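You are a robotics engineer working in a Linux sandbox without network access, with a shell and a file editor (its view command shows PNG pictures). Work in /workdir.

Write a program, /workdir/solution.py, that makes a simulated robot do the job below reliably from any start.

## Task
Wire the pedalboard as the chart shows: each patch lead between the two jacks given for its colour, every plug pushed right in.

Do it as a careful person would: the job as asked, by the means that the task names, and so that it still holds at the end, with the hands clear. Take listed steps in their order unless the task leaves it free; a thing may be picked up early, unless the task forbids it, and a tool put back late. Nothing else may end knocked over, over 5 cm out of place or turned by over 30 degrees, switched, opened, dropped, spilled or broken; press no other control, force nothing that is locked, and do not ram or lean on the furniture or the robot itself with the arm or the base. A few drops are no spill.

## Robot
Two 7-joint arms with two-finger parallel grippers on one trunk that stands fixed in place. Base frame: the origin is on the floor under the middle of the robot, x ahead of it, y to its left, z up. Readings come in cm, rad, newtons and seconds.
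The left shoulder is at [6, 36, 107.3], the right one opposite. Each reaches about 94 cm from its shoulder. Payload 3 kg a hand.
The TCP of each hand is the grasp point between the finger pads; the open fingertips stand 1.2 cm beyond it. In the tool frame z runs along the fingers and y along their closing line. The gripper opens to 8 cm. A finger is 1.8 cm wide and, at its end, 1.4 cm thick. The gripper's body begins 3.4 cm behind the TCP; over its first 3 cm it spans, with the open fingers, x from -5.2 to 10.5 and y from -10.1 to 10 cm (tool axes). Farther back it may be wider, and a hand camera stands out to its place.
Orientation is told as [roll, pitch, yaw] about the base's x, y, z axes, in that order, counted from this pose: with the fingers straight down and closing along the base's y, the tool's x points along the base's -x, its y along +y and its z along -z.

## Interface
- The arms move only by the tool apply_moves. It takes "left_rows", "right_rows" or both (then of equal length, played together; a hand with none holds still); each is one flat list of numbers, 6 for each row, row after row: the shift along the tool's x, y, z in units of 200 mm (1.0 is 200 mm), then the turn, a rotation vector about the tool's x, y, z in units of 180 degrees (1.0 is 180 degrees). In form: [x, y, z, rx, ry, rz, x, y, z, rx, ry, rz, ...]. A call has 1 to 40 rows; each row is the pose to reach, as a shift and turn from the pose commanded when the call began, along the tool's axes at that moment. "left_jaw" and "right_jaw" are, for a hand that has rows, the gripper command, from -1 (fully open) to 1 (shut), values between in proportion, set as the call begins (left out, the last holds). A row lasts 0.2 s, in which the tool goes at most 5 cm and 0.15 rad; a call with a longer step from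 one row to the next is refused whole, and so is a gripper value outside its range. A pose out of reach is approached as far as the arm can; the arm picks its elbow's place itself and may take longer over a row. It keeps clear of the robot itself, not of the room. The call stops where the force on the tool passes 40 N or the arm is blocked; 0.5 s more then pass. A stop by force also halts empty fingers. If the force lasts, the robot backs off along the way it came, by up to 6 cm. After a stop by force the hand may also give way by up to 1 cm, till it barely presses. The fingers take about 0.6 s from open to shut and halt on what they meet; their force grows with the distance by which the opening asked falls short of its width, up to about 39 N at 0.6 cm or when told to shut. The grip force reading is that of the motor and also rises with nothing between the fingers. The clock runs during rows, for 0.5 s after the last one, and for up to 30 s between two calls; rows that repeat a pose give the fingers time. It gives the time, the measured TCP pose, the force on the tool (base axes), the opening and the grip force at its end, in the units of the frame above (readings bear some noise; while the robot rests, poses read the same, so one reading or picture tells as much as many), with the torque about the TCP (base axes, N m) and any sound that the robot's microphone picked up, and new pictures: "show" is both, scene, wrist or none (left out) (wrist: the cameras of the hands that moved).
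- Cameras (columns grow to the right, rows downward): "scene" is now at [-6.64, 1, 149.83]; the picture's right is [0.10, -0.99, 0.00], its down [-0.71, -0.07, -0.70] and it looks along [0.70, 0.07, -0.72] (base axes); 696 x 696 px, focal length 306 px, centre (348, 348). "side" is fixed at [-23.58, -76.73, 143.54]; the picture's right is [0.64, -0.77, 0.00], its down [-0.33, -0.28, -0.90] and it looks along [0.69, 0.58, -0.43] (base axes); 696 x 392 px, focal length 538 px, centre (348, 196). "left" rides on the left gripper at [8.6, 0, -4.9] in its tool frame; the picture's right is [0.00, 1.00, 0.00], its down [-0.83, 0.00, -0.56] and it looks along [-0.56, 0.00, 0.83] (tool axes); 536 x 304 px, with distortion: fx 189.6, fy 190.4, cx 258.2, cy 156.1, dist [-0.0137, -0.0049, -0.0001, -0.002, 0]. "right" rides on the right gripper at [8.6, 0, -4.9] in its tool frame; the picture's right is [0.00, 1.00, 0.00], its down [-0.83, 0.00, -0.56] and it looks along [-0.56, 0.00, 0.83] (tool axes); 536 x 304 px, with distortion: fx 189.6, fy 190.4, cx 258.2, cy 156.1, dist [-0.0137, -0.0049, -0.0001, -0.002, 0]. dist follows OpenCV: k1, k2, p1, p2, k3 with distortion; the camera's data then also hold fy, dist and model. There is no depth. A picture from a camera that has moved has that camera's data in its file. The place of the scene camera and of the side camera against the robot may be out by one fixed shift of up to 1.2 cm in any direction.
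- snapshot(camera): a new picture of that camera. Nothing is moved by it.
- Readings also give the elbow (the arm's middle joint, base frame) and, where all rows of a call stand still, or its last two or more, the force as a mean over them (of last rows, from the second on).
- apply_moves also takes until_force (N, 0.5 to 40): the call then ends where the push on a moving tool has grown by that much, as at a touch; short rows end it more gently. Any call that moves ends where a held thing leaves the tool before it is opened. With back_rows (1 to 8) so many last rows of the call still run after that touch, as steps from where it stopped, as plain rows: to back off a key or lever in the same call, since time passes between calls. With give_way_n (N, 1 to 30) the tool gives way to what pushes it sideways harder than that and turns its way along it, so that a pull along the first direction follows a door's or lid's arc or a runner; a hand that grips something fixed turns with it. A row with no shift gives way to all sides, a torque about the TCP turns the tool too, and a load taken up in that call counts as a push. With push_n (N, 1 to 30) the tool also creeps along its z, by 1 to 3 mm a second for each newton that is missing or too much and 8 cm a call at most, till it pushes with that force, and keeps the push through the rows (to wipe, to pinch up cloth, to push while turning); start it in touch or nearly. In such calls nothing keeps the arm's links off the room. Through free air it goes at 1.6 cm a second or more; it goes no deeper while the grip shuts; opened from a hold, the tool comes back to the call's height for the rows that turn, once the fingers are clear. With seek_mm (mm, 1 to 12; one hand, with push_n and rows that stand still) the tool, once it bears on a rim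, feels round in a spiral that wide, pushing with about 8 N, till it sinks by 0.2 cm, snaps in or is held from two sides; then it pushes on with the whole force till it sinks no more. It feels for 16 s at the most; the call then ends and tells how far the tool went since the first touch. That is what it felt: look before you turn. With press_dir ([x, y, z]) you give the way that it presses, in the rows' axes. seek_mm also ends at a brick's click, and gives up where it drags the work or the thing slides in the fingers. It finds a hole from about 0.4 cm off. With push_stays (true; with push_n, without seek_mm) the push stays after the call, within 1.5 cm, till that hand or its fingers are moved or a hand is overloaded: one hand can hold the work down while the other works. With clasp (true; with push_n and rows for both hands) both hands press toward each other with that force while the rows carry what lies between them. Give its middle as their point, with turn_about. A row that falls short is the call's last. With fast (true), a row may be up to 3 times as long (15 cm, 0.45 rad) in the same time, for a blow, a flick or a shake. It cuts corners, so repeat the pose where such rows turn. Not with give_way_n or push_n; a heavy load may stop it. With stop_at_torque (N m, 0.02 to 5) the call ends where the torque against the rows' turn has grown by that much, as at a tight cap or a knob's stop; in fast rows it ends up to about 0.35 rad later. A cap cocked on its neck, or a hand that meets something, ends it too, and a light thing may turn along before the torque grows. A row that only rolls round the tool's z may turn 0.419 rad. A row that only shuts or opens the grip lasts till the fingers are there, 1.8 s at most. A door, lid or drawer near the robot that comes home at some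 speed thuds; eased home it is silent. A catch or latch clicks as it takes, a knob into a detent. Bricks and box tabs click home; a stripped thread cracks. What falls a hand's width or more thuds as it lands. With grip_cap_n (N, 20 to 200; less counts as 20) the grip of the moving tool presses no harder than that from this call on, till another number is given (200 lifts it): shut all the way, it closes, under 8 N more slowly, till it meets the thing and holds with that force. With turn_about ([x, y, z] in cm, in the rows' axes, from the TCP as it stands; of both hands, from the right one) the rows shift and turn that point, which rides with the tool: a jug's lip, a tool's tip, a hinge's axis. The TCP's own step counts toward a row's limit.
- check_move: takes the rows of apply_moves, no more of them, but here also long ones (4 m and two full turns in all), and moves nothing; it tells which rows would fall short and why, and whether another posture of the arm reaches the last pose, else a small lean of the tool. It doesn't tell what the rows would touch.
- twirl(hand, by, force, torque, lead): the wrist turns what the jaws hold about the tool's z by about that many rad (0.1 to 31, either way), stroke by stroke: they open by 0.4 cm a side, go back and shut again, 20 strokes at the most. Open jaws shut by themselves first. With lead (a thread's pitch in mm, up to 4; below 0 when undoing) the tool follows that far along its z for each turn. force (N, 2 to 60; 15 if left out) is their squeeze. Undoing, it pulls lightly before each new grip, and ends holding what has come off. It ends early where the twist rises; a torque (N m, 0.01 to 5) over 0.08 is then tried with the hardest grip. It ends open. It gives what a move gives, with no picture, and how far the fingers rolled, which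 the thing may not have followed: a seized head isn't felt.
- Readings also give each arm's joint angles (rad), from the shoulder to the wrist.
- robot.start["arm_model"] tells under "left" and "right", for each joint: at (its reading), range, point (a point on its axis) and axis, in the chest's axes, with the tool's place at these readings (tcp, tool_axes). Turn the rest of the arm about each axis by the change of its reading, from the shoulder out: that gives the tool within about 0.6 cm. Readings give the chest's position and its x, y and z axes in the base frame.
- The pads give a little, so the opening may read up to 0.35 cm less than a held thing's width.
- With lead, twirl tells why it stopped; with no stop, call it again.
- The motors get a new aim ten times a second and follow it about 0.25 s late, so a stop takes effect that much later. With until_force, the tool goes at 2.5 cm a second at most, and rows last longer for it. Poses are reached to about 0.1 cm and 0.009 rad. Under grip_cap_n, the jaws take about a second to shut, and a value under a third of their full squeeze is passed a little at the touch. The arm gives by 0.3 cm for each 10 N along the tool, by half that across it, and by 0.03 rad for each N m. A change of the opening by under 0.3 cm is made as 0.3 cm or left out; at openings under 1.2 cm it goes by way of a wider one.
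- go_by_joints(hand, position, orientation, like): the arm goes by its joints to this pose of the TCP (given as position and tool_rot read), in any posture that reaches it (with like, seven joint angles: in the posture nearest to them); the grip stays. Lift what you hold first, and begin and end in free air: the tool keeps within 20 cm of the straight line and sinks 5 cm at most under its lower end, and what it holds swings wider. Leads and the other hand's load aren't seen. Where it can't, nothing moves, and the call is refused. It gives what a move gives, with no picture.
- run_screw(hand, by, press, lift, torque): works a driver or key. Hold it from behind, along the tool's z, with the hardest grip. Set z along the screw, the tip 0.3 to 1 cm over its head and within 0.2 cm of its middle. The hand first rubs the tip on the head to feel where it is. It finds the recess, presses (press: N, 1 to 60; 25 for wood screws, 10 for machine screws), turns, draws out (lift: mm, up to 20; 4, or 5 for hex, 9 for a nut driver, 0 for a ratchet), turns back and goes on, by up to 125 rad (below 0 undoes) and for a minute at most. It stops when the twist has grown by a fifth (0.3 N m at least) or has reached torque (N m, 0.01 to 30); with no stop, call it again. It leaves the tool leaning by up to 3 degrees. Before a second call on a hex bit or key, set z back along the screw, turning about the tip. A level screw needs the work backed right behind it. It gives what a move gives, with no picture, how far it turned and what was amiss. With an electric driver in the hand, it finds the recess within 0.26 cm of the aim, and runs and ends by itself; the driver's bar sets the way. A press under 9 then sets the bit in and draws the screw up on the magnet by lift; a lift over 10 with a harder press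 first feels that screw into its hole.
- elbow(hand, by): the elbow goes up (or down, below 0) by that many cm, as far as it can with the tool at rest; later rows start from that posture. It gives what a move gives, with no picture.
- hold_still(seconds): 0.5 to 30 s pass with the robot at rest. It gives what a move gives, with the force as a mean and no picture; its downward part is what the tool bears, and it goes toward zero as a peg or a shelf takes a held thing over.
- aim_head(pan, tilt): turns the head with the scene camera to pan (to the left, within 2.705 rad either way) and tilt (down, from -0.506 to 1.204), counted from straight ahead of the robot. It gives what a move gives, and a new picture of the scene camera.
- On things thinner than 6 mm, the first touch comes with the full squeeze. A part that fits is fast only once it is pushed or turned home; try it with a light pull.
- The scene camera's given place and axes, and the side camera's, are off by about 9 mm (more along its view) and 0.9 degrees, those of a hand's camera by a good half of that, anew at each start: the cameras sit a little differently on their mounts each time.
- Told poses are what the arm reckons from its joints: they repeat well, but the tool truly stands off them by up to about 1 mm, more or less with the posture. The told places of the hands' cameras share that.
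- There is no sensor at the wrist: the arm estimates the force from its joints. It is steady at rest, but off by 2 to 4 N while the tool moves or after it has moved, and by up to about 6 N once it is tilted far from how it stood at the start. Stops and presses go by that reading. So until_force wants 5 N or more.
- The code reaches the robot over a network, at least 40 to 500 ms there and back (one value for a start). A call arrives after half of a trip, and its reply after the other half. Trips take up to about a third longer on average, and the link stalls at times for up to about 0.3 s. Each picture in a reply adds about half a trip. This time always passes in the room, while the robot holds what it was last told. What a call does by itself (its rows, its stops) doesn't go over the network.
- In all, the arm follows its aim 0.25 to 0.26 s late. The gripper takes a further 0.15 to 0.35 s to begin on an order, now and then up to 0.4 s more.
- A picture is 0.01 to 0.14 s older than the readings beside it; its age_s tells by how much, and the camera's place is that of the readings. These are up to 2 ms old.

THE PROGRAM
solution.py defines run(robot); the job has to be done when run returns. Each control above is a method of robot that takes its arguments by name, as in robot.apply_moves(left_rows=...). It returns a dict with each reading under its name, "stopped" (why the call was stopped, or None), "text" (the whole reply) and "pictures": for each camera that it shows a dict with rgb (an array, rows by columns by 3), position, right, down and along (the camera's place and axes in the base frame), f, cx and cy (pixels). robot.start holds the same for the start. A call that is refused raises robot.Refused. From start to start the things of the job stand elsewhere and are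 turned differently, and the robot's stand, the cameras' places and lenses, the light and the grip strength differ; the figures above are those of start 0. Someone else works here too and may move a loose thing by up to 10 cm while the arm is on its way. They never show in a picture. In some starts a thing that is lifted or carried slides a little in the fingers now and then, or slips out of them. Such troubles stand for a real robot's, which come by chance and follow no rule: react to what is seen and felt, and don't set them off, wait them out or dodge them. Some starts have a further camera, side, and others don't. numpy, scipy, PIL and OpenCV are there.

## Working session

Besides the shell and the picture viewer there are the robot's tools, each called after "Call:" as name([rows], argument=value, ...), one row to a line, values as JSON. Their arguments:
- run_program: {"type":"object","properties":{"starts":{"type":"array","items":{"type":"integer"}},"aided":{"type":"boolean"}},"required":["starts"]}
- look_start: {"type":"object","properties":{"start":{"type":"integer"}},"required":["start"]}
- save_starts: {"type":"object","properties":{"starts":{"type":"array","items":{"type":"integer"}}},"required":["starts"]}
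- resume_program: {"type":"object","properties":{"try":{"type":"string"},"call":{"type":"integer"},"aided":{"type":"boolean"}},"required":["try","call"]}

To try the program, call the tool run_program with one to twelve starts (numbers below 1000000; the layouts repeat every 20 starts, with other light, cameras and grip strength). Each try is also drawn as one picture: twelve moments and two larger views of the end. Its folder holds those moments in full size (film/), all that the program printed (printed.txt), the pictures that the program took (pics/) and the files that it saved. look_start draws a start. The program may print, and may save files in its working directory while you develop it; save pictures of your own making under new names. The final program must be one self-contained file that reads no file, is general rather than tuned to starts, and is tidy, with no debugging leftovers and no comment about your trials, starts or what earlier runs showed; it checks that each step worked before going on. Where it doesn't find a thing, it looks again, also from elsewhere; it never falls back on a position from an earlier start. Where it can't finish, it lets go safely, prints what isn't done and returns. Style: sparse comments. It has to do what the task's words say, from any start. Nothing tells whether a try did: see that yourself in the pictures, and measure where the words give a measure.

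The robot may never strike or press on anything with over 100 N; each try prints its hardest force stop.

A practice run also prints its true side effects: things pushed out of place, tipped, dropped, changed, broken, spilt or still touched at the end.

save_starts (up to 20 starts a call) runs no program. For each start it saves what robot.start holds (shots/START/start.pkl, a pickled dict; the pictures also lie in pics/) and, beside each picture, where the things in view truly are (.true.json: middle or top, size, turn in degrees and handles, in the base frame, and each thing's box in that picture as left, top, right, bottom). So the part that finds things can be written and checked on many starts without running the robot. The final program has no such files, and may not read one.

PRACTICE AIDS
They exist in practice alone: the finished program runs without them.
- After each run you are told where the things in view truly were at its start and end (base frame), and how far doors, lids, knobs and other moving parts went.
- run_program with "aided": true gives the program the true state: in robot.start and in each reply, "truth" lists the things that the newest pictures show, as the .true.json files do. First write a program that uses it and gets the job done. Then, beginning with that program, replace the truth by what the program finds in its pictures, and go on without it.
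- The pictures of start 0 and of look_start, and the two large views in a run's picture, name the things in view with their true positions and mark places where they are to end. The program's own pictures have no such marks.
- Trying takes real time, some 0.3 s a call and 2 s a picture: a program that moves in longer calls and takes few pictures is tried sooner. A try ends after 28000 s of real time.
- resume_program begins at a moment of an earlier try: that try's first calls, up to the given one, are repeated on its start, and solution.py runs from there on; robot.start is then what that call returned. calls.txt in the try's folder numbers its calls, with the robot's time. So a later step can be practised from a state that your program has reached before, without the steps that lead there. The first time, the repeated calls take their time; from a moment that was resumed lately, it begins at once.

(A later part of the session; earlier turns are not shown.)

```bash
cd /workdir; cat src/b_see.py
```

```text
# Hue (degrees), hue tolerance and full strength of each colour in log-chroma space.
TINTS = {"red": (35, 14, 0.85), "yellow": (81, 14, 0.8), "green": (158, 24, 0.5),
         "teal": (202, 24, 0.55), "blue": (243, 22, 0.65), "purple": (304, 28, 0.42)}
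LEADS = ("red", "yellow", "green", "blue", "white")


def chroma(rgb):
    r, g, b = np.moveaxis(np.log(rgb + 10), -1, 0)
    return (r - g) / 2 ** 0.5 + 1j * (r + g - 2 * b) / 6 ** 0.5


def tint(rgb, colour):
    hue, tolerance, full = TINTS[colour]
    c = chroma(rgb)
    off = wrap(np.angle(c, deg=True) - hue) / tolerance
    floor = 0.55 if colour == "yellow" else 0.35  # wood is a pale yellow
    return (np.clip((abs(c) / full - floor) / (1 - floor), 0, 1) * np.exp(-off ** 4)).astype(np.float32)


def box(x, y, z):
    return grid(x, y, z).astype(float)


def rod(start, end, radius):
    a = np.linspace(0, 2 * np.pi, 16, endpoint=False)
    return np.array([[x, radius * np.cos(t), radius * np.sin(t)] for x in (start, end) for t in a])


# A model lists convex parts: the map that each shows in, its weight, its corners and what hides it.
PEDAL_MODEL = [(c, 1 / 3, box((0, 11.6), (y - 3.55, y + 3.55), (-2.0, 2.6)), [])
               for c, y in zip(PEDALS, PEDAL_Y) if c in TINTS]

# The chart's frame lies in the middle box of its diagram, with x up the sheet and z out of it.
CHART_LEAN = 20
CHART_Y = 8.0 * np.arange(2, -3, -1)
CHART_MODEL = [(c, 1 / 3, box((-2.95, 2.95), (y - 3.35, y + 3.35), (0,)), [])
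               for c, y in zip(PEDALS, CHART_Y) if c in TINTS]
CHART_BULK = np.array([[x, y, z] for x, z in ((-8.3, -22), (8, -22), (2.5, 7), (8, 7)) for y in (-21, 21)])

# A plug's frame lies in the middle of its coloured body, with x toward the tip.
PLUG_RADIUS = 0.7
PLUG_SHOULDER = 1.45
PLUG_TIP = 4.5
BODY = rod(-PLUG_SHOULDER, PLUG_SHOULDER, PLUG_RADIUS)
RELIEF = rod(-2.25, -PLUG_SHOULDER, 0.38)
CABLE = rod(-3.8, -2.25, 0.22)
PLUG_MODEL = [("body", 0.6, BODY, [RELIEF]), ("dark", 0.25, RELIEF, [CABLE]), ("body", 0.15, CABLE, [])]


def level_grid(centre, reach, step):
    x, y = span(reach[0], step), span(reach[1], step)
    return centre + np.stack(np.broadcast_arrays(x[:, None], y[None, :], 0.0), -1)


def outline(view, parts, plane):
    """Mask of convex parts as the camera sees them on a level grid."""
    mask = np.zeros(plane.shape[:2], np.uint8)
    corner, step = plane[0, 0], plane[0, 1, 1] - plane[0, 0, 1]
    for part in parts:
        d = part - view.eye
        flat = view.eye + d * (corner[2] - view.eye[2]) / np.minimum(d[:, 2:], -0.5)
        hull = cv2.convexHull(((flat - corner)[:, 1::-1] / step).astype(np.float32))
        cv2.fillConvexPoly(mask, np.round(hull * 16).astype(np.int32), 1, shift=4)
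    return mask


def search(view, model, maps, centre, reach, yaws, step, size, rim):
    """Score a model's silhouette round centre; gives the places, their scores and best yaws."""
    plane = level_grid(centre, np.add(reach, size), step)
    window = level_grid(centre, size, step)
    images = maps(view, plane, step)
    disc = cv2.getStructuringElement(cv2.MORPH_ELLIPSE, (2 * round(rim / step) + 1,) * 2)
    scores = []
    for yaw in yaws:
        pose, score = np.r_[centre, yaw], 0
        for name, weight, part, hidden in model:
            inside = outline(view, [place(pose, part)], window)
            inside &= 1 - outline(view, [place(pose, p) for p in hidden], window)
            around = cv2.dilate(inside, disc) - inside
            kernel = inside / max(inside.sum(), 1) - around / max(around.sum(), 1)
            score = score + weight * cv2.matchTemplate(images[name], kernel.astype(np.float32), cv2.TM_CCORR)
        scores.append(score)
    rows, columns = scores[0].shape
    places = plane[len(window) // 2:, window.shape[1] // 2:][:rows, :columns]
    return places, np.max(scores, 0), np.asarray(yaws)[np.argmax(scores, 0)]


def best_of(places, scores, yaws):
    k = np.unravel_index(scores.argmax(), scores.shape)
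    return float(scores[k]), np.r_[places[k], yaws[k]]


def find_row(view, model, centre, reach, heights, yaws, step, hidden=()):
    """Score and pose of the pedals, or of their boxes on the chart."""
    tints = {part[0]: tint(view.rgb, part[0]) for part in model}

    def maps(view, plane, _):
        usable = 1 - outline(view, hidden, plane)
        return {c: view.sample(image, plane) * usable for c, image in tints.items()}

    def best(centre, reach, heights, yaws, step):
        found = []
        for z in heights:
            along = view.eye + (centre - view.eye) * (z - view.eye[2]) / (centre[2] - view.eye[2])
            found.append(best_of(*search(view, model, maps, along, reach, yaws, step, (30, 32), 1.6)))
        return max(found, key=lambda f: f[0])

    _, pose = best(np.asarray(centre, float), reach, heights, yaws, step)
    rise = (heights[1] - heights[0]) * span(0.67, 0.33) if len(heights) > 1 else np.zeros(1)
    return best(pose[:3], (3, 3), pose[2] + rise, pose[3] + span(3, 1.5), step / 2)


def plug_maps(colour, hidden):
    def maps(view, plane, step):
        rgb = view.sample(view.rgb, plane)
        usable = view.shows(plane) & view.clear_of_fingers(plane)
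        usable &= outline(view, hidden, plane) == 0
        light = np.log(rgb.max(-1) + 10)
        shrink = step / 0.3
        small = cv2.resize(np.where(usable, light, np.median(light)), None, fx=shrink, fy=shrink,
                           interpolation=cv2.INTER_AREA)
        ground = cv2.medianBlur((small * 45).astype(np.uint8), 15) / np.float32(45)
        ground = cv2.resize(ground, light.shape[::-1])
        pale = np.clip(1.6 - abs(chroma(rgb)) / 0.15, 0, 1)
        if colour == "white":
            body = np.clip((light - ground) / 0.2, 0, 1) * pale
        else:
            body = tint(rgb, colour)
        dark = np.clip((ground - light - 0.3) / 0.6, 0, 1)
        return {"body": (body * usable).astype(np.float32), "dark": (dark * usable).astype(np.float32)}
    return maps


def fit_plug(view, colour, pose, hidden=(), reach=0.9):
    return best_of(*search(view, PLUG_MODEL, plug_maps(colour, hidden), pose[:3], (reach, reach),
                           pose[3] + span(15, 3), 0.05, (4.6, 4.6), 0.45))


def find_plugs(view, colour, centre, reach, hidden=(), count=3):
    """The likeliest plugs of a colour that lie level round centre, as (score, pose), best first."""
    places, scores, yaws = search(view, PLUG_MODEL, plug_maps(colour, hidden), centre, reach,
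                                  np.arange(-180, 180, 15), 0.15, (4.6, 4.6), 0.45)
    fits = []
    for _ in range(count):
        score, pose = best_of(places, scores, yaws)
        if score < 0.15:
            break
        scores[np.linalg.norm(places - pose[:3], axis=-1) < 1.3] = 0
        fits += [fit_plug(view, colour, pose + (0, 0, 0, flip), hidden) for flip in (0, 180)]
    found = []
    for score, pose in sorted(fits, key=lambda f: -f[0]):
        if not any((abs(local(other, pose[:3])[:2]) < (4.5, 1.2)).all() for _, other in found):
            found.append((score, np.r_[pose[:3], wrap(pose[3])]))
    return found


def face_patch(view, image, pose, point, half, step=0.04):
    y, z = span(half[0], step), span(half[1], step)
    points = place(pose, point + np.stack(np.broadcast_arrays(0.0, y[None, :], z[:, None]), -1))
    return points, view.sample(image, points)


def match_face(view, image, pose, point, template, reach, mask=None, step=0.04):
    """Correlation and pixel of a template's best fit on the pedals' fronts near point."""
    half = (np.array(template.shape[::-1]) - 1) // 2
    points, patch = face_patch(view, image, pose, point, half * step + reach)
    fit = np.nan_to_num(cv2.matchTemplate(patch, template, cv2.TM_CCOEFF_NORMED, mask=mask), posinf=0, neginf=0)
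    row, column = np.unravel_index(fit.argmax(), fit.shape)
    if not (0 < row < fit.shape[0] - 1 and 0 < column < fit.shape[1] - 1):
        return 0.0, None
    return float(fit[row, column]), view.project(points[row + half[1], column + half[0]])


RADII = np.hypot(*np.meshgrid(span(0.48, 0.04), span(0.48, 0.04)))
HOLE = np.clip((RADII - 0.30) / 0.08, 0, 1).astype(np.float32)
HOLE_MASK = (RADII < 0.48).astype(np.float32)
LABEL = np.array([0.0, 0.0, 1.65])
LABEL_SIZE = (1.6, 0.72)


def sight_jacks(view, pose, jacks, reach, labels=None):
    """Pairs of a pedalboard point and its pixel: the holes of the jacks and the print above them."""
    grey, pairs = view.rgb.sum(2), []
    for k, jack in enumerate(JACKS):
        wanted = [(jack, HOLE, HOLE_MASK, 0.8)] if k in jacks else []
        if labels and k in labels:
            wanted.append((jack + LABEL, labels[k], None, 0.8))
        for point, template, mask, least in wanted:
            at = place(pose, point)
            facing = -local(pose, view.eye)[0] / np.linalg.norm(at - view.eye)
            if view.shows(at, 12) and facing > 0.5 and view.clear_of_fingers(at):
                score, pixel = match_face(view, grey, pose, point, template, reach, mask)
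                if score > least:
                    pairs.append((point, pixel))
    return pairs


def find_chart(view, centre, reach, depths, yaw, hidden):
    """Score and pose of the chart, and the two jacks of each colour (None if they can't be read)."""
    frame = turn("z", yaw) @ turn("y", CHART_LEAN - 90)
    flat = View(view.picture, gain=view.gain, fingers=None if view.fingers is None else view.fingers @ frame)
    flat.eye, flat.axes = view.eye @ frame, frame.T @ view.axes
    centre = centre @ frame
    score, pose = find_row(flat, CHART_MODEL, centre, reach, centre[2] + depths, [0.0], 0.5,
                           [part @ frame for part in hidden])
    return score, np.r_[frame @ pose[:3], yaw], read_chart(flat, pose)


def read_chart(view, pose):
    """Sort the ports of the diagram by the colour of the line that leaves each."""
    rgb, ends = view.rgb, {c: [] for c in LEADS}
    for k in range(len(JACKS)):
        port = (-3.8, CHART_Y[k // 2] + (-1.58 if k % 2 else 1.58), 0)
        points = place(pose, level_grid(np.array(port), (0.4, 0.9), 0.1))
        if not (view.shows(points).all() and view.clear_of_fingers(points).all()):
            return None
        stub = view.sample(rgb, points).mean(0)
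        c = chroma(stub) - chroma(stub[stub.sum(1).argmax()])
        c = c[abs(c).argmax()]
        if abs(c) > 0.14:
            ends[min(LEADS[:4], key=lambda n: abs(wrap(np.angle(c, deg=True) - TINTS[n][0])))].append(k)
        elif stub.sum(1).min() < 0.92 * stub.sum(1).max():
            ends["white"].append(k)
    return ends if all(len(pair) == 2 for pair in ends.values()) else None


def fit_pose(residuals, start, spread):
    """Robust fit to pixel residuals, near start; gives the values and which pixels agree."""
    def scaled(x):
        return np.r_[residuals(x).ravel() / 0.4, (x - start) / spread]

    x = least_squares(scaled, start, loss="soft_l1", x_scale=spread).x
    return x, np.linalg.norm(residuals(x), axis=1) < 1.5


def colours_agree(view, pose):
    """Whether the pedals in sight have the colours that they should have at this pose."""
    rgb = view.rgb
    for colour, y in zip(PEDALS, PEDAL_Y):
        points = place(pose, grid((0.0,), y + span(3, 0.5), (0.8, 2.4)))
        points = points[view.shows(points) & view.clear_of_fingers(points)][None]
        if points.shape[1] > 16:
            front = view.sample(rgb, points)
            share = {c: (tint(front, c) > 0.25).mean() for c in PEDALS if c in TINTS}
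            if share.pop(colour, 1) < 0.25 or max(share.values()) > 0.6:
                return False
    return True
```

```bash
cd /workdir; cat src/d_job.py
```

```text
TILT = 15
HOLD = np.array([0.25, 0.0, -0.77])  # a held plug's middle from the TCP, along and above its heading
HOME_DEPTH = -PLUG_SHOULDER - HOLD[0]  # TCP from the pedal's front when the plug is right in
STIFFNESS = 30.0  # N/cm
HAND = np.vstack([grid(np.linspace(-3.4, 3.4, 5), np.linspace(-10.1, 10, 21), (-3.4, -5)),
                  grid((-5.2,), np.linspace(-6, 6, 7), (-3.4, -5)),
                  grid((6, 8, 10.5), (-2.5, 0, 2.5), (-3.4, -5))])
HANG_TILT, HANG, LEAD = 55, 47, 8.5
LAY = ((0, 0, 41, 55), (7, 0, 34, 45), (11, 0, 26, 30), (11, 2, 18, 15))
Hold = namedtuple("Hold", "colour tilt drop taken_from")
TWIST = (5, 10, 5, 0, -5, -10, -5, 0) * 2


def heading(yaw):
    return turn("z", yaw)[:, 0]


class Job:
    def __init__(self, robot):
        self.robot = robot
        self.arms = [Arm(robot, "left"), Arm(robot, "right")]
        self.pedals = self.bench = self.chart = None
        self.wiring, self.labels = {}, {}
        self.loose = {colour: [] for colour in LEADS}
        self.plugged = {}
        self.ruled_out = []

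    @property
    def level(self):
        """Height of the axis of a plug that lies on the boards."""
        return self.pedals[2] - JACK_HEIGHT + PLUG_RADIUS

    # Getting about

    def travel(self, arm, position, axes, **options):
        """Go to a pose by way of a height that clears the pedals, with the other arm out of the way."""
        for other in self.arms:
            if other is not arm:
                self.park(other)
        self.cross(arm, position, axes, **options)

    def cross(self, arm, position, axes, **options):
        stations = []
        if self.pedals is not None:
            clear = self.pedals[2] + 8.5
            if arm.position[2] < clear - 0.5:
                stations.append((np.r_[arm.position[:2], clear], arm.axes))
            if position[2] < clear - 0.5:
                stations.append((np.r_[position[:2], clear], axes))
        arm.move(*stations, (position, axes), **options)
        if arm.stopped or np.linalg.norm(arm.position - position) > 1.5:
            raise Trouble(f"the {arm.side} hand was held up ({arm.stopped})")

    def park(self, arm, **options):
        if np.linalg.norm(arm.position - arm.home) > 2:
            self.cross(arm, arm.home, attitude(0), **options)

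    def look(self, arm, position, axes, **options):
        """A view from this pose, or from as near to it as the arm reaches."""
        while not arm.reaches(position, axes):
            position = position + 0.02 * (arm.shoulder - position) * (1, 1, 0)
        self.travel(arm, position, axes, look=True, **options)
        return arm.view()

    def nearer_first(self, point):
        return sorted(self.arms, key=lambda arm: np.linalg.norm(arm.shoulder - point[:3]))

    # Finding things

    def survey(self):
        album = {arm: [arm.view()] for arm in self.arms}
        for arm in self.arms:
            self.park(arm, opening=8, look=True)
            album[arm].append(arm.view())
        self.glance()
        first, second = self.nearer_first(self.pedals)
        side = np.sign(local(self.pedals, second.shoulder)[1])
        for arm, spots in ((first, ((-17, 0, 20, 0), (-6, -12 * side, 9, 15), (-15, 0, 11, 15), (-6, 12 * side, 9, 15))),
                           (second, ((-17, 22 * side, 17, 0), (-7, 19 * side, 9, 15), (-12, 28 * side, 10, 15)))):
            views = [self.look(arm, place(self.pedals, spot[:3]), attitude(spot[3], self.pedals[3])) for spot in spots]
            album[arm] += views
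            if arm is second:
                album[arm] += [self.chart_view(arm, 0), self.table_view(arm, place(self.chart, (-17, 0, 0)), 18)]
            self.calibrate(arm, album[arm], views, arm is first)
        self.bench = self.pedals.copy()
        self.read_wiring([self.corrected(second, album[second][-2])])
        for colour in LEADS:
            self.spot(self.corrected(second, album[second][-1]), colour, place(self.chart, (-17, 0, 0)), (16, 26))
        ends = [local(self.bench, plug[:3])[1] for plugs in self.loose.values() for plug in plugs]
        nearest = min(ends, key=abs, default=-30)
        self.seam = (nearest + np.sign(nearest) * 24) / 2
        self.extent = min(ends + [-22]), max(ends + [22])
        DBG.log("survey", self.pedals, self.chart, self.wiring, self.loose, self.seam)  #D

    def glance(self):
        """Find the pedals and the chart roughly with the head camera."""
        for pan, tilt in ((0, 0.72), (0.45, 0.7), (-0.45, 0.7), (0, 0.5), (0, 0.95)):
            reply = self.robot.aim_head(pan=pan, tilt=tilt)
            picture = reply["pictures"]["scene"]
            view = View(picture, gain=white_balance([picture]))
            score, pedals = find_row(view, PEDAL_MODEL, (65, 0, 80), (30, 55), np.arange(68, 94, 3.0), span(16, 8), 0.8)
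            chart_score, chart, _ = find_chart(view, pedals[:3] * (1, 0, 1) + (20, 0, 15), (25, 60), span(24, 4),
                                               pedals[3], [place(pedals, box((-2, 14), (-26, 26), (-4, 4)))])
            DBG.log("glance", score, pedals, chart_score, chart)  #D
            if score > 0.4 and chart_score > 0.25:
                self.pedals, self.chart = pedals, chart
                return
        raise Trouble("the pedalboard and the chart were not found")

    @staticmethod
    def corrected(arm, view):
        return View(view.picture, arm.mount, arm.gain, view.fingers)

    def calibrate(self, arm, album, views, with_pedals):
        """Fit the camera's mount to the finger pads and the jacks, and with it the pedalboard's pose."""
        for tilt in (-25, 45, None):
            pads = arm.tool_points([PAD * (1, -1, 1), PAD])
            picture = arm.view().picture
            pixels = find_pads([view.picture for view in album], View(picture).project(pads))
            if pixels is not None:
                break
            if tilt is None:
                raise Trouble(f"the {arm.side} camera does not show its fingers")
            album.append(self.look(arm, place(self.pedals, (-8, 0, 25)), attitude(tilt)))
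        arm.gain = white_balance([view.picture for view in album])
        spread = np.r_[[0.5] * 3, [0.007] * 3]
        arm.mount, _ = fit_pose(lambda m: View(picture, m).project(pads) - pixels, np.zeros(6), spread)
        if with_pedals:
            _, self.pedals = find_row(self.corrected(arm, views[0]), PEDAL_MODEL, self.pedals[:3], (8, 8),
                                      self.pedals[2] + span(5, 1), self.pedals[3] + span(4, 4), 0.5)
        for reach in (1.1, 0.5):
            sights = [(view.picture, sight_jacks(self.corrected(arm, view), self.pedals, range(len(JACKS)), reach))
                      for view in views]
            sights = [(p, *map(np.array, zip(*pairs))) for p, pairs in sights if pairs]

            def residuals(x):
                return np.vstack([View(picture, x[:6]).project(pads) - pixels] +
                                 [View(p, x[:6]).project(place(x[6:], at)) - seen for p, at, seen in sights])

            x, good = fit_pose(residuals, np.r_[np.zeros(6), self.pedals],
                               np.r_[spread, np.array([2, 2, 2, 4]) * (1 if with_pedals else 0.004)])
            DBG.log("calibrate", arm.side, x[:3], np.degrees(x[3:6]), x[6:], good.sum(), len(good), residuals(x).std(), residuals(x)[:2].ravel())  #D
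            if good.sum() < 9:
                raise Trouble("the jacks were not found")
            arm.mount = x[:6]
            if with_pedals:
                self.pedals = x[6:]
        if with_pedals:
            for k, jack in enumerate(JACKS):
                at = place(self.pedals, jack + LABEL)
                view = min((self.corrected(arm, view) for view in views), key=lambda v: np.linalg.norm(v.eye - at))
                self.labels[k] = face_patch(view, view.rgb.sum(2), self.pedals, jack + LABEL, LABEL_SIZE)[1]

    def pedal_bulk(self):
        parts = [box((-0.3, 12), (-24, 24), (-JACK_HEIGHT, 2.8)), box((2, 12), (-23, 23), (0, 4.1))]
        parts += [JACKS[k] + box((-4.2, 0), (-0.9, 0.9), (-0.9, 0.9)) for k in self.plugged]
        return [place(self.pedals, part) for part in parts]

    def chart_view(self, arm, aside):
        return self.look(arm, place(self.chart, (-21, aside, 16)), attitude(28, self.chart[3]))

    def read_wiring(self, views):
        for aside in (0, 0, 7, -7):
            view = views.pop() if views else self.chart_view(self.nearer_first(self.chart)[0], aside)
            for yaw in self.chart[3] + np.array([0, 7, -7, 14, -14]):
                score, chart, wiring = find_chart(view, self.chart[:3], (12, 12), span(9, 1.5), yaw, self.pedal_bulk())
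                DBG.log("chart", score, chart, wiring)  #D
                if score > 0.3 and wiring:
                    self.chart, self.wiring = chart, wiring
                    return
        raise Trouble("the chart could not be read")

    def track(self, view):
        """Update the pedalboard's pose from a close view; False if it is not where it was."""
        pose = self.pedals
        free = [k for k in range(len(JACKS)) if k not in self.plugged]
        for reach in (1.2, 0.4):
            pairs = sight_jacks(view, pose, free, reach, self.labels)
            if len(pairs) < 4:
                return False
            at, seen = map(np.array, zip(*pairs))
            x, good = fit_pose(lambda x: view.project(place(np.insert(x, 2, pose[2]), at)) - seen,
                               pose[[0, 1, 3]], np.array([1.0, 1.0, 1.5]))
            pose = np.insert(x, 2, pose[2])
        agree = colours_agree(view, pose)
        DBG.log("track", pose, good.sum(), len(good), agree, np.ptp(at[good, 1]) if good.any() else 0)  #D
        if good.sum() < 4 or np.ptp(at[good, 1]) < 5 or not agree:
            return False
        self.pedals = pose
        return True

    def face(self, arm, k, aside):
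        """Look at the pedals from above jack k and measure where they are."""
        for attempt in range(4):
            view = self.look(arm, place(self.pedals, JACKS[k] + (-6, aside * (-1) ** attempt, 8.5)),
                             attitude(TILT, self.pedals[3]))
            if self.track(view):
                return view
            view = self.look(arm, place(self.pedals, JACKS[k] * 0.6 + (-8, 0, 19)), attitude(0, self.pedals[3]))
            score, pose = find_row(view, PEDAL_MODEL, self.pedals[:3], (14, 14), self.pedals[2:3],
                                   self.pedals[3] + span(24, 6), 0.5)
            DBG.log("refind", score, pose)  #D
            if score > 0.3:
                self.pedals = pose
        raise Trouble("the pedalboard is out of sight")

    def table_view(self, arm, point, height=13.0):
        point = np.r_[point[:2], self.level + height]
        return self.look(arm, point + (7.5 - 0.62 * height) * heading(self.bench_yaw), attitude(0, self.bench_yaw))

    @property
    def bench_yaw(self):
        return (self.pedals if self.bench is None else self.bench)[3]

    def hidden(self):
        return self.pedal_bulk() + [place(self.chart, CHART_BULK)]

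    def missing(self, colour):
        return [k for k in self.wiring[colour] if k not in self.plugged]

    def spot(self, view, colour, point, reach=(14, 16)):
        """Update a lead's loose plugs from a view; gives those that it shows."""
        found = find_plugs(view, colour, np.r_[point[:2], self.level], reach, self.hidden())
        DBG.log("spot", colour, [(round(s, 2), p) for s, p in found])  #D
        found = [pose for score, pose in found if score > 0.37
                 and not any(np.linalg.norm(pose[:3] - other[:3]) < 1.5 for other in self.ruled_out)]
        unseen = [plug for plug in self.loose[colour]
                  if not (view.shows(plug[:3], 15) and (abs(plug[:2] - point[:2]) < reach).all())
                  and not any(np.linalg.norm(plug[:3] - pose[:3]) < 1.5 for pose in found)]
        self.loose[colour] = (found + unseen)[:len(self.missing(colour))]
        return found

    def hunt(self, colour, arm=None):
        """Look for a lead's loose plugs where they should be, then all along the boards."""
        known = self.loose[colour]
        near = known[0][:3] if known else place(self.chart, (-17, 0, 0))
        ends = local(self.bench, place(self.chart, [(0, -21, 0), (0, 21, 0)]))[:, 1]
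        sweep = [place(self.bench, (-4, y, 0)) for y in np.arange(min(*ends, -24), max(*ends, 24) + 14, 14)]
        for point in [near] + sorted(sweep, key=lambda p: np.linalg.norm(p - near)):
            view = self.table_view(arm if arm and point is near else self.viewer(point), point, 13 if point is near else 17)
            if self.spot(view, colour, point):
                for other in self.others(colour)[1]:
                    if any(np.linalg.norm(a[:3] - b[:3]) < 12 for a in self.loose[other] for b in self.loose[colour]):
                        self.spot(view, other, point)
                return
        raise Trouble(f"no loose {colour} plug was found")

    def viewer(self, point):
        """The arm to look at a point with: one that is out already, if it gets there."""
        above = np.r_[point[:2], self.level + 13]
        able = [arm for arm in self.nearer_first(point) if arm.reaches(above, attitude(0))]
        out = [arm for arm in able if np.linalg.norm(arm.position - arm.home) > 2]
        return (out + able + self.nearer_first(point))[0]

    # Planning

    def room(self, lanes, done, waiting):
        """Free width beside each lane in front of the pedals, given the leads that are in or still wait."""
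        spans = [(self.seam, self.seam)]
        for colour in done:
            ys = local(self.bench, place(self.pedals, JACKS[self.wiring[colour]]))[:, 1]
            spans.append((ys.min() - 2, ys.max() + 2))
        for colour in waiting:
            if self.loose[colour]:
                ys = local(self.bench, np.array(self.loose[colour])[:, :3])[:, 1]
                spans.append((ys.min() - 1, ys.max() + 1))
        return np.min([np.maximum(low - lanes, lanes - high) for low, high in spans], 0)

    def lanes(self):
        return np.arange(self.extent[0], self.extent[1], 0.5)

    def landing(self, jack, done, waiting):
        """Merit and lane of the best place for the loose plug while its mate goes into this jack."""
        lanes = self.lanes()
        apart = abs(lanes - local(self.bench, place(self.pedals, JACKS[jack]))[1])
        merit = np.minimum(self.room(lanes, done, waiting), 7) - 0.1 * abs(apart - 12)
        merit -= 2 * np.maximum(0, 10 - apart) + 2 * np.maximum(0, apart - 20)
        return merit.max(), lanes[merit.argmax()]

    def order(self):
        def merit(leads):
            return sum(max(self.landing(k, leads[:n], leads[n + 1:])[0] for k in self.wiring[colour])
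                       for n, colour in enumerate(leads))

        def distance(colour):
            return min((np.linalg.norm(plug[:3] - self.pedals[:3]) for plug in self.loose[colour]), default=100)

        return max(itertools.permutations(sorted(LEADS, key=distance)), key=lambda leads: round(merit(leads)))

    def others(self, colour):
        """The other leads that are in, and those that are not."""
        done = [c for c in LEADS if c != colour and c in self.plugged.values()]
        return done, [c for c in LEADS if c != colour and self.missing(c)]

    def clearance(self, position, axes, opening, plug):
        """How far the hand stays from the pedals, the chart and the other plugs."""
        fingers = grid((-0.9, 0, 0.9), np.outer((-1, 1), opening / 2 + np.array([0, 0.7, 1.4])).ravel(), (1.2, 0.2))
        points = position + np.vstack([HAND, fingers]) @ axes.T
        blocks = [(self.pedals, (0, -22.6, -5), (12, 22.6, 2.6)), (self.pedals, (2, -22, 0), (12, 22, 4.1)),
                  (self.pedals, (0, -24, -5), (12, 24, -2))]
        blocks += [(self.pedals, JACKS[k] - (5, 0.7, 0.7), JACKS[k] + 0.7) for k in self.plugged]
        blocks += [(other, (-2.2, -0.55, -0.7), (PLUG_TIP, 0.55, 0.7)) for plugs in self.loose.values()
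                   for other in plugs if np.linalg.norm(other[:3] - plug[:3]) > 1.2]
        gaps = [np.maximum(low - local(pose, points), local(pose, points) - high).max(1) for pose, low, high in blocks]
        sheet = local(self.chart, points)
        gaps.append(np.maximum((sheet @ turn("y", CHART_LEAN - 90))[:, 2] - 0.7, abs(sheet[:, 1]) - 21))
        return np.min(gaps)

    def grasp_for(self, arm, plug, skews=(0, 10, 20, 30, 38)):
        """The straightest free grasp of a lying plug, as (position, axes, opening, skew), or None."""
        for skew in skews:
            options = []
            least = 1.4 / np.cos(np.radians(skew)) + 1.8 * np.tan(np.radians(skew)) + 0.7
            for yaw, roll, spare in itertools.product({plug[3] + skew, plug[3] - skew}, (0, 4, -4), (0, 0.8)):
                axes = attitude(TILT, yaw, roll)
                position = plug[:3] - turn("z", yaw) @ turn("x", roll) @ HOLD + abs(roll) * 0.025 * UP
                gap = self.clearance(position, axes, least + spare, plug)
                if gap > 0.2 and abs(wrap(yaw)) < 125 and arm.reaches(position, axes):
                    options.append((min(gap, 0.9) + 0.3 * spare - 0.03 * abs(roll), (position, axes, least + spare, skew)))
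            if options:
                return max(options, key=lambda option: option[0])[1]
        return None

    def at_jack(self, k, depth, tilt=TILT, drop=-HOLD[2]):
        return place(self.pedals, JACKS[k] + (depth, 0, drop)), attitude(tilt, self.pedals[3])

    def at_lane(self, lane, back=8.5):
        """A lying plug's pose in a lane, clear of the pedals."""
        front = min(0, local(self.bench, self.pedals[:3])[0])
        return np.r_[place(self.bench, (front - back, lane, 0))[:2], self.level, self.bench[3]]

    def serves(self, arm, k):
        return arm.reaches(*self.at_jack(k, HOME_DEPTH), spare=3)

    # Handling

    def pick(self, arm, colour, plug):
        for attempt in range(5):
            grasp = self.grasp_for(arm, plug)
            if grasp is None:
                raise Trouble(f"the {colour} plug cannot be grasped where it lies")
            position, axes, opening, skew = grasp
            off = np.linalg.norm(arm.position + 4 * -UP - position)
            if attempt and off < 0.7 and abs(arm.width - opening) < 0.5 and np.trace(axes.T @ arm.axes) > 2.97:
                break
            if off > 4:
                self.travel(arm, position + 4 * UP, axes, opening=opening, look=True)
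            else:
                arm.move((position + 4 * UP, axes), step=2, rest=2, opening=opening, look=True)
            score, seen = fit_plug(arm.view(), colour, plug, self.hidden(), 1.5)
            DBG.log("fit", colour, round(score, 2), seen, "skew", skew, "open", opening)  #D
            if score < 0.45:
                self.ruled_out.append(plug)
                raise Trouble(f"the {colour} plug is not where it was")
            self.loose[colour] = [seen if other is plug else other for other in self.loose[colour]]
            plug = seen
        arm.move((position + 1.9 * UP, axes), step=1.5, opening=opening)
        arm.move((position, axes), step=0.45, until_force=7)
        if arm.position[2] > position[2] + 0.35:
            arm.shift(5 * UP)
            raise Trouble(f"something lies beside the {colour} plug")
        arm.grip(0, look=True)
        if not 1.1 < arm.width < 1.42:
            self.release(arm, opening)
            raise Trouble(f"the {colour} plug was not caught")
        self.loose[colour] = [other for other in self.loose[colour] if other is not plug]
        self.ruled_out = []
        arm.hold = Hold(colour, np.degrees(np.arcsin(-arm.axes[2, 0])), arm.position[2] - self.level, plug)
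        DBG.log("held", arm.hold, arm.width)  #D

    def release(self, arm, opening, **options):
        arm.grip(opening)
        arm.hold = None
        arm.shift(3.5 * UP, step=1.5, **options)

    def check_hold(self, arm):
        if arm.width < 1.1:
            colour, arm.hold = arm.hold.colour, None
            self.loose[colour].append(np.r_[arm.position[:2], self.level, 0])
            raise Trouble(f"the {colour} plug slipped out")

    def put_down(self, arm, plug):
        hold = arm.hold
        position, axes = plug[:3] - HOLD[0] * heading(plug[3]) + hold.drop * UP, attitude(hold.tilt, plug[3])
        self.travel(arm, position + 2 * UP, axes, step=3)
        arm.move((position + 0.05 * UP, axes), step=0.45, until_force=7)
        self.loose[hold.colour].append(plug)
        self.release(arm, 2.8)

    def swing_over(self, arm, lane, toward):
        """Lift the lead till its other plug hangs free, and lay that down in the lane, tip ahead."""
        hold, yaw = arm.hold, self.bench[3]
        ahead, raised = heading(yaw), attitude(HANG_TILT, yaw)
        mate = (self.loose[hold.colour] or [hold.taken_from])[0]
        spot = self.at_lane(lane)
        aside = np.sign(toward - lane) * heading(yaw + 90)

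        def over(point, forward, height):
            return np.r_[point[:2], self.level + height] + forward * ahead

        arm.move((over(arm.position, 0, 9), arm.axes), (over(mate, -2, 28), raised), (over(mate, 1, HANG), raised), step=3.2)
        self.check_hold(arm)
        arm.move((over(spot, LEAD, HANG), raised), step=2.6, rest=4)
        DBG.scene(self.robot, "hang")  #D
        self.check_hold(arm)
        arm.move(*[(over(spot, LEAD - back, height) + across * aside, attitude(tilt, yaw))
                   for back, across, height, tilt in LAY], step=1.8)
        self.loose[hold.colour] = [spot]
        self.check_hold(arm)

    def insert(self, arm, k, away):
        hold = arm.hold
        self.face(arm, k, 3.5 * away)
        self.check_hold(arm)
        clear = HOME_DEPTH - PLUG_TIP + PLUG_SHOULDER

        def pose(depth):
            return self.at_jack(k, depth, hold.tilt, hold.drop + 0.04)

        position, axes = pose(clear - 2)
        arm.move((position + 3 * UP, axes), (position, axes), step=2.5)
        arm.move(pose(clear - 1.2), step=0.5)
        arm.move(pose(clear - 0.6), step=0.4, look=True)
        self.check_hold(arm)
        rest = arm.force
        arm.move(pose(HOME_DEPTH + 0.3), step=0.2, until_force=8)
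        depth = local(self.pedals, arm.position)[0]
        DBG.log("push", k, round(depth - HOME_DEPTH, 2), arm.force - rest, arm.snapped)  #D
        if not self.drive_home(arm, k, rest):
            arm.move(pose(clear - 1.5), step=1)
            raise Trouble(f"the {hold.colour} plug missed its jack")

    def drive_home(self, arm, k, rest):
        """Twist the plug in, which takes too little push to shift the pedalboard, and let go."""
        ahead, snapped = heading(self.pedals[3]), arm.snapped

        def push():
            return (rest - arm.force) @ ahead

        def gap():
            return HOME_DEPTH - local(self.pedals, arm.position)[0]

        for stroke in range(16):
            if snapped or gap() < -1.2:
                break
            if stroke > 1 and gap() > 2.4:
                return False
            advance = np.clip(0.3 + (8 - push()) / STIFFNESS, 0.05, 0.55)
            axis = arm.position - arm.hold.drop * UP
            poses = []
            TW = TWIST if k % 2 else (8.4, 0, -8.4, 0) * 4  #D
            for n, angle in enumerate(TW, 1):
                twist = Rotation.from_rotvec(np.radians(angle) * ahead).as_matrix()
                poses.append((axis + twist @ (arm.position - axis) + advance * n / len(TWIST) * ahead, twist @ arm.axes))
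            arm.play(poses)
            snapped = arm.snapped
            DBG.log("twist", round(advance, 2), local(self.pedals, arm.position) - JACKS[k] - (HOME_DEPTH, 0, 0), arm.force - rest, snapped)  #D
        if push() < 7:
            arm.shift((9 - push()) / STIFFNESS * ahead, step=0.2)
            DBG.log("seat", local(self.pedals, arm.position) - JACKS[k] - (HOME_DEPTH, 0, 0), arm.force - rest)  #D
        arm.shift(-max(push() - 2, 0) / STIFFNESS * ahead)
        self.plugged[k] = arm.hold.colour
        DBG.log("IN", k, arm.hold.colour, snapped, stroke)  #D
        self.release(arm, 2.2, look=True)
        return True

    # The job

    def plan(self, colour):
        """The best arm, plug and jack to go on with, and a lane for the plug's mate; None if there is no grasp."""
        jacks = self.missing(colour)
        plans = []
        for arm, plug in itertools.product(self.arms, self.loose[colour]):
            grasp = self.grasp_for(arm, plug)
            for k in jacks if grasp else ():
                merit, lane = self.landing(k, *self.others(colour))
                merit = merit if len(jacks) == 2 else 0
                merit += 6 * self.serves(arm, k) - 0.1 * grasp[3] - 0.01 * np.linalg.norm(plug[:3] - arm.shoulder)
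                plans.append((merit, (arm, plug, k, lane)))
        return max(plans, key=lambda plan: plan[0])[1] if plans else None

    def step(self, colour):
        """Get one of the lead's loose plugs into its jack, or nearer to it."""
        plan = self.plan(colour)
        self.hunt(colour, plan and plan[0])
        plan, jacks = self.plan(colour), self.missing(colour)
        if not plan:
            raise Trouble(f"no {colour} plug can be grasped")
        arm, plug, k, lane = plan
        DBG.log("PLAN", colour, arm.side, plug, k, lane, self.serves(arm, k))  #D
        self.pick(arm, colour, plug)
        target = local(self.bench, place(self.pedals, JACKS[k]))[1]
        if not self.serves(arm, k):
            self.pass_on(arm, target, lane, len(jacks) == 2)
            return
        if len(jacks) == 2:
            self.swing_over(arm, lane, target)
        else:
            lane = local(self.bench, place(self.pedals, JACKS[sum(self.wiring[colour]) - k]))[1]
        self.insert(arm, k, np.sign(target - lane))

    def pass_on(self, arm, target, lane, whole):
        """Lay the held plug, and its mate if that is loose, where the other hand can take over."""
        lanes = self.lanes()
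        others = self.others(arm.hold.colour)
        axes = attitude(TILT, self.bench[3])
        shared = np.array([all(a.reaches(self.at_lane(y)[:3] + UP, axes, 3) for a in self.arms) for y in lanes])
        plans = []
        for beside in (8, -8) if whole else (0,):
            room = np.minimum(self.room(lanes, *others) + 2, self.room(lanes + beside, *others))
            merit = np.minimum(room, 5) - 0.05 * abs(lanes + beside - lane) - 100 * ~shared
            plans.append((merit.max(), lanes[merit.argmax()], beside))
        _, mine, beside = max(plans)
        DBG.log("pass", mine, beside)  #D
        if whole:
            self.swing_over(arm, mine + beside, mine)
        self.put_down(arm, self.at_lane(mine, 7))

    def wire(self, colour):
        for _ in range(6):
            if not self.missing(colour):
                return
            try:
                self.step(colour)
            except Trouble as trouble:
                print(f"{trouble}; trying again")
                DBG.log("TROUBLE", trouble)  #D
                self.let_go()

    def let_go(self):
        for arm in self.arms:
            try:
                if arm.hold:
                    self.check_hold(arm)
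                    self.put_down(arm, arm.hold.taken_from)
            except Trouble as trouble:
                print(trouble)


def run(robot):
    job = Job(robot)
    try:
        job.survey()
        order = job.order()
        DBG.log("order", order)  #D
        for colour in order:
            job.wire(colour)
            DBG.save()  #D
        for k in (1, 3, 6, 8):  #D
            job.face(job.nearer_first(job.pedals)[0], k, 0)  #D
    except Trouble as trouble:
        print(trouble)
    finally:  #D
        DBG.save()  #D
    for arm in job.arms:
        job.park(arm)
    print("plugged", len(job.plugged))
```

```bash
cd /workdir; cat dev/kin.py; echo ------; cat dev/ihf2.py; echo -----; cat dev/ihdata.py; echo -----; cat dev/seat.py; echo ----; cat src/x2.py; echo ---; cat dev/mod.py; ls runs | tail -20
```

```text
from mod import *
import pickle,time
S=pickle.load(open('/workdir/shots/0/start.pkl','rb'))
class K:
    def __init__(s,side):
        m=S['arm_model'][side];ch=np.array(S['chest axes']);c=np.array(S['chest position'])
        s.hinges=list(zip(c+m['point']@ch,m['axis']@ch));s.zero=np.array(m['at']);s.lim=np.array(m['range']).T
        s.tcp=c+m['tcp']@ch;s.ax=(m['tool_axes']@ch).T;s.shoulder=s.hinges[0][0]
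        J=np.array(m['point']);s.length=np.linalg.norm(J[3]-J[1])+np.linalg.norm(J[4]-J[3]);w=np.array(m['tool_axes'])@(J[5]-m['tcp']);s.wrist=np.hypot(w[0],w[1]),w[2]
    def chain(s,q):
        p,a=s.tcp,s.ax
        for (pt,ax),an in zip(s.hinges[::-1],(q-s.zero)[::-1]):
            r=cv2.Rodrigues(ax*an)[0];p,a=pt+r@(p-pt),r@a
        return p,a
    def spare(s,position,axes):
        aside,behind=s.wrist;d=(position-s.shoulder)@axes+(0,0,behind);return s.length-np.hypot(np.hypot(d[0],d[1])-aside,d[2])
    def posture(s,position,axes):
        aim=position-20*axes[:,2]-s.shoulder;sense=s.hinges[0][1][2]
        b=np.arctan2(aim[1],aim[0]);yaw=np.arctan2(-axes[0,1],axes[1,1])
        low,high=s.lim[0]+0.1,s.lim[1]-0.1
        def f(q):
            p,a=s.chain(q);return np.r_[p-position,30*(a-axes).ravel(),0.2*q[2],0.1*q[4]]
        r=least_squares(f,np.clip([sense*b,0.3,0,2.1,0,0.7,sense*(b-yaw)],low,high),bounds=(low,high),ftol=1e-3,max_nfev=60)
        return r.x,np.abs(r.fun[:12]).max(),r.nfev
if __name__=='__main__':
    np.set_printoptions(precision=2,suppress=True,linewidth=200)
    L,R=K('left'),K('right');print(R.hinges[0],R.lim[:,6])
    def show(k,p,t,y=0):
        t0=time.time();p=np.array(p,float);q,e,n=k.posture(p,attitude(t,y));print(p,t,y,q,'err %.3f n %d spare %.1f %.0fms'%(e,n,k.spare(p,attitude(t,y)),1e3*(time.time()-t0)));return q
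    show(L,(82.4,5.2,77.4),15);show(L,(82.4,8.6,77.4),15);show(R,(82.4,5.2,77.4),15);show(R,(82.4,1.4,77.4),15);show(L,(55,10,81),15,90);show(R,(55,-10,81),15,-90);show(L,(45,36,77.4),15,-50)
    for dx in (-10,0,10):
      for y in (38,20,0):
        for x,h,t in ((67,43,45),(60,34,32),(56,26,22)): show(L,(x+dx,y,76.6+h),t)
    rng=np.random.default_rng(0);worst=[]
    P=[]
    while len(P)<60:
        p=np.array([rng.uniform(45,80),rng.uniform(-20,58),90]);a=attitude(rng.choice([0,15]),rng.choice([0,0,0,-50,40]))
        if L.spare(p,a)>2: P.append((p,L.posture(p,a)[0]))
    P.append((np.array([42,48,108.]),L.posture(np.array([42,48,108.]),attitude(0))[0]))
    for (p,q),(p2,q2) in itertools.combinations(P,2):
        path=np.array([L.chain(q+(q2-q)*t)[0] for t in (.25,.5,.75)]);worst.append((90-path[:,2].min(),path[:,0].max()-max(p[0],p2[0]),np.linalg.norm(p-p2)))
    W=np.array(worst);print('sag',np.percentile(W[:,0],[50,90,99,100]),'bulge',np.percentile(W[:,1],[50,90,99,100]))
------
from mod import *
import pickle,sys
D=pickle.load(open('ih.pkl','rb'))
def edge(view,image,origin,frame,centres,radius,angles,w=0.05):
    a=np.radians(angles);out=np.c_[0*a,np.sin(a),np.cos(a)]
    inner,outer=(view.sample(image,origin+(centres[:,None]+(radius+s)*out)@frame.T) for s in (-w,w))
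    return inner-outer
def rearfit(v,im,p,F,R1,R2,ch):
    C=grid(-1.2+span(0.9,0.05),span(0.06,0.03),-0.8+span(0.5,0.02))
    s=np.linalg.norm(np.minimum(edge(v,im,p,F,C,R1,span(75,12.5)),0),axis=-1).mean(1)+np.linalg.norm(np.maximum(edge(v,im,p,F,C+(ch,0,0),R2,np.r_[100+span(37.5,12.5),-100+span(37.5,12.5)]),0),axis=-1).mean(1)
    return C[s.argmax()],s.max()
def front(v,im,p,F,rear,R3,angs,pen,lo=-10):
    pitch=np.arange(lo,22,0.5);t=np.radians(pitch)
    Cf=rear+2.9*np.c_[np.cos(t),0*t,np.sin(t)]
    e=edge(v,im,p,F,Cf,R3,angs,0.06)
    n=len(angs)//2
    e=np.linalg.norm(e[:,:n].mean(1),axis=-1)+np.linalg.norm(e[:,n:].mean(1),axis=-1)
    before=np.r_[np.zeros(8),np.maximum.accumulate(e)[:-8]]
    s=e-pen*np.maximum(before,e[:8].min())
    return pitch[s.argmax()],s.max()
if __name__=='__main__':
  V=[mk(d['r'],d['side'],d['m'],d['g']) for d in D];I=[np.sqrt(v.rgb+4) for v in V]
  TR=np.array([d['c']-2.55*np.array([np.cos(np.radians(d['pitch'])),0,np.sin(np.radians(d['pitch']))]) for d in D]);PT=np.array([d['pitch'] for d in D])
  for R1,R2,ch in ((0.39,0.7,0.2),(0.38,0.7,0.3),(0.39,0.68,0.1),(0.38,0.68,0.2)):
    RR=np.array([rearfit(v,im,d['p'],d['F'],R1,R2,ch)[0] for v,im,d in zip(V,I,D)]);E=RR-TR
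    med=np.median(E,0);print(R1,R2,ch,med.round(2),(1.48*np.median(abs(E-med),0)).round(3),(abs(E-med)>(0.3,0.2,0.2)).sum(0))
  np.save('rr.npy',RR)
  for R3,angs,pen in ((0.68,np.r_[-60:-15:8,20:65:8],1.0),(0.68,np.r_[-60:-15:8,20:65:8],2.0),(0.68,span(55,10),1.5),(0.68,np.r_[-45:-5:6,9:50:6],1.5)):
    P=np.array([front(v,im,d['p'],d['F'],r,R3,angs,pen)[0] for v,im,d,r in zip(V,I,D,RR)]);E=P-PT;med=np.median(E)
    print(R3,len(angs),pen,med.round(2),(1.48*np.median(abs(E-med))).round(2),[(t,sum(abs(e-med)>3 for e,d in zip(E,D) if d['tag']==t),sum(d['tag']==t for d in D)) for t in ('grip','face','inse')])
-----
from mod import *
import glob,sys,pickle
def collect(pref):
    out=[]
    for d in sorted(glob.glob(f'/workdir/runs/{pref}*')):
        P=pickle.load(open(d+'/log.pkl','rb'))
        for i,(tag,side,m,g,r) in enumerate(P):
            if not 1.1<r[side+'_grip_width']<1.45 or 'truth' not in r: continue
            p,R=tool(r,side);F=R@attitude(15).T
            T=sorted([t for t in r['truth'] if 'plug' in t['name']],key=lambda t:np.linalg.norm(np.array(t['centre'])-p))
            if not T or np.linalg.norm(np.array(T[0]['centre'])-p)>3: continue
            t=T[0];c=(np.array(t['centre'])-p)@F
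            hand=np.degrees(np.arcsin(F[2,0]))
            pitch=t['tilt']-90-hand
            if abs(hand)>5: continue
            rr={k:r[k] for k in r if k not in('truth','pictures')};rr['pictures']={side:r['pictures'][side]}
            out.append(dict(run=d.split('/')[-1],i=i,tag=tag[:4],side=side,m=m,g=g,r=rr,colour=t['name'].split()[0],c=c,pitch=pitch,p=p,F=F))
    return out
if __name__=='__main__':
    D=sum([collect(p) for p in sys.argv[1:]],[]);pickle.dump(D,open('/workdir/dev/ih.pkl','wb'));print(len(D))
-----
from mod import *
import pickle,glob,re
def nums(s): return [float(x) for x in re.findall(r'-?\d+\.?\d*(?:e-?\d+)?',s)]
def arc(view,image,origin,frame,centres,radius,angles):
    a=np.radians(angles)
    return view.sample(image,origin+(centres[:,None]+radius*np.c_[0*a,np.sin(a),np.cos(a)])@frame.T)
def seating(v,ped,k,colour):
    gaps=np.arange(-0.6,3.2,0.04);C=JACKS[k]-np.c_[2*PLUG_SHOULDER+gaps,0*gaps,0*gaps]
    F=turn('z',ped[3]);rgb=v.rgb
    ring,relief=(arc(v,rgb,ped[:3],F,C,r,span(60,10)) for r in (0.5,0.32))
    s=np.log((ring.max(-1)+10)/(relief.max(-1)+10)).mean(1)
    i=s.argmax();c=ring[i].mean(0)[None]
    return gaps[i],s[i],float(tint(c,colour)[0]) if colour!='white' else -float(abs(chroma(c))[0])
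W={'red': [0, 4], 'yellow': [1, 2], 'green': [6, 9], 'blue': [3, 8], 'white': [5, 7]};COL={k:c for c in W for k in W[c]}
out=[]
for d in sorted(glob.glob('/workdir/runs/023*')):
    P=pickle.load(open(d+'/log.pkl','rb'));plugged=[];lines=open(d+'/log.txt').read().splitlines()
    for n,l in enumerate(lines):
        w=l.split()
        if w[1] in('survey','track'): ped=np.array(nums(l[l.index('['):l.index(']')]))
        if w[1]=='IN': plugged.append(int(w[2]));last=int(w[2])
        m=re.search(r'pic(\d+)',l)
        if m and w[1]=='.' and w[2].startswith('face') and lines[n+1].split()[1]=='track':
            tag,side,mt,g,r=P[int(m.group(1))];v=mk(r,side,mt,g);l2=lines[n+1];pd=np.array(nums(l2[l2.index('['):l2.index(']')]))
            for k in plugged:
                off=local(pd,v.eye)[1]-JACKS[k][1]
                if abs(off)<11 and r[side+'_grip_width']>1.5: out.append((d[-2:],k,off,*seating(v,pd,k,COL[k])))
for lo,hi in((0,3),(3,7),(7,11)):
  for c in W:
    A=np.array([o[3:] for o in out if COL[o[1]]==c and lo<=abs(o[2])<hi])
    if len(A): print(lo,c,len(A),'gap',np.percentile(A[:,0],[0,10,50,90,100]).round(2),'s',np.percentile(A[:,1],[0,50]).round(2),'tint',np.percentile(A[:,2],[0,50]).round(2))
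----

def run(robot):
    import time
    job = Job(robot)
    arm = job.arms[0]
    def rpy(a): return Rotation.from_matrix(a @ FINGERS_DOWN).as_euler("xyz").tolist()
    def gj(p, a, like=None):
        t=DBG.clock
        if like is None:
            w=np.array(p)-21*a[:,2]-arm.shoulder; h=-np.arctan2(w[1],w[0])
            like=[h,0.2,0,2.2,0,0.5,h+np.arctan2(a[1,1]*0-a[0,1],a[1,1])]
        try: r=robot.go_by_joints(hand="left",position=list(map(float,p)),orientation=rpy(a),like=[float(x) for x in like])
        except robot.Refused as e: print('refused',p,e);return
        arm.read(r);print(p,'dt %.1f'%(DBG.clock-t),'err',np.round(arm.position-p,2),np.round(r['left_joint angles'],2),np.round(r['left_elbow']),r['stopped'])
        return r
    r=gj((42,52,108),attitude(0));print(r['text'][:700])
    gj((72,0,92),attitude(15))
    gj((70,0,104),attitude(55))
    gj((74,0,117),attitude(55))
    gj((67,33,123),attitude(55))
    gj((67,33,118),attitude(55))
    gj((60,33,110),attitude(45))
    gj((56,33,102),attitude(30))
    gj((56,35,95),attitude(15))
    gj((61,48,92),attitude(15))
    gj((61,48,92),attitude(15))
    gj((61,48,92),attitude(15),[2,-0.4,-2.3,2.3,-0.7,0.37,0.27])
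    rows=[np.r_[(np.array(p)-arm.position)@arm.axes/20,0,0,0] for p in [(63,30,92),(65,10,92),(68,-2,92),(70,-10,92)]]
    c=robot.check_move(left_rows=np.ravel(rows).tolist());print({k:v for k,v in c.items() if k!='pictures'})
    gj((61,48,92),attitude(15))
    gj((55,10,92),attitude(15,-60))
    gj((55,10,92),attitude(15,60))
    gj((50,30,92),attitude(15,0))
    gj((84,5,92),attitude(15,0))
    gj((95,5,92),attitude(15,0))
    gj((42,52,108),attitude(0))
---
from cal import *
import time
exec(open('/workdir/src/b_see.py').read())
def mk(r,h,m,g):
    v=View(r['pictures'][h],m,g)
    if h!='scene':
        p,R=tool(r,h);w=r[h+'_grip_width']/2+1.4;v.fingers=p+np.array([[0.9,-w,1.2],[0.9,w,1.2]])@R.T
    return v
def draw(v,F,im=None,s=3,col=(0,255,255)):
    if im is None: im=cv2.resize(np.clip(v.rgb*1.3,0,255).astype(np.uint8)[...,::-1].copy(),None,fx=s,fy=s,interpolation=cv2.INTER_CUBIC)
    for sc,q in F:
        for part in (BODY,RELIEF,rod(1.45,4.5,0.3)):
            u=((v.project(place(q,part))+0.5)*s-0.5).astype(np.float32)
            cv2.polylines(im,[np.round(cv2.convexHull(u)).astype(np.int32)],True,col,1)
        u=(v.project(q[:3])*s).astype(int);cv2.putText(im,'%.2f'%sc,(int(u[0])+12,int(u[1])),0,0.45,col,1)
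    return im
021_start16
021_start18
021_start2
021_start5
021_start9
022_start14
022_start3
023_start0
023_start10
023_start11
023_start16
023_start17
023_start18
023_start19
023_start2
023_start3
023_start4
023_start8
023_start9
024_start3
```

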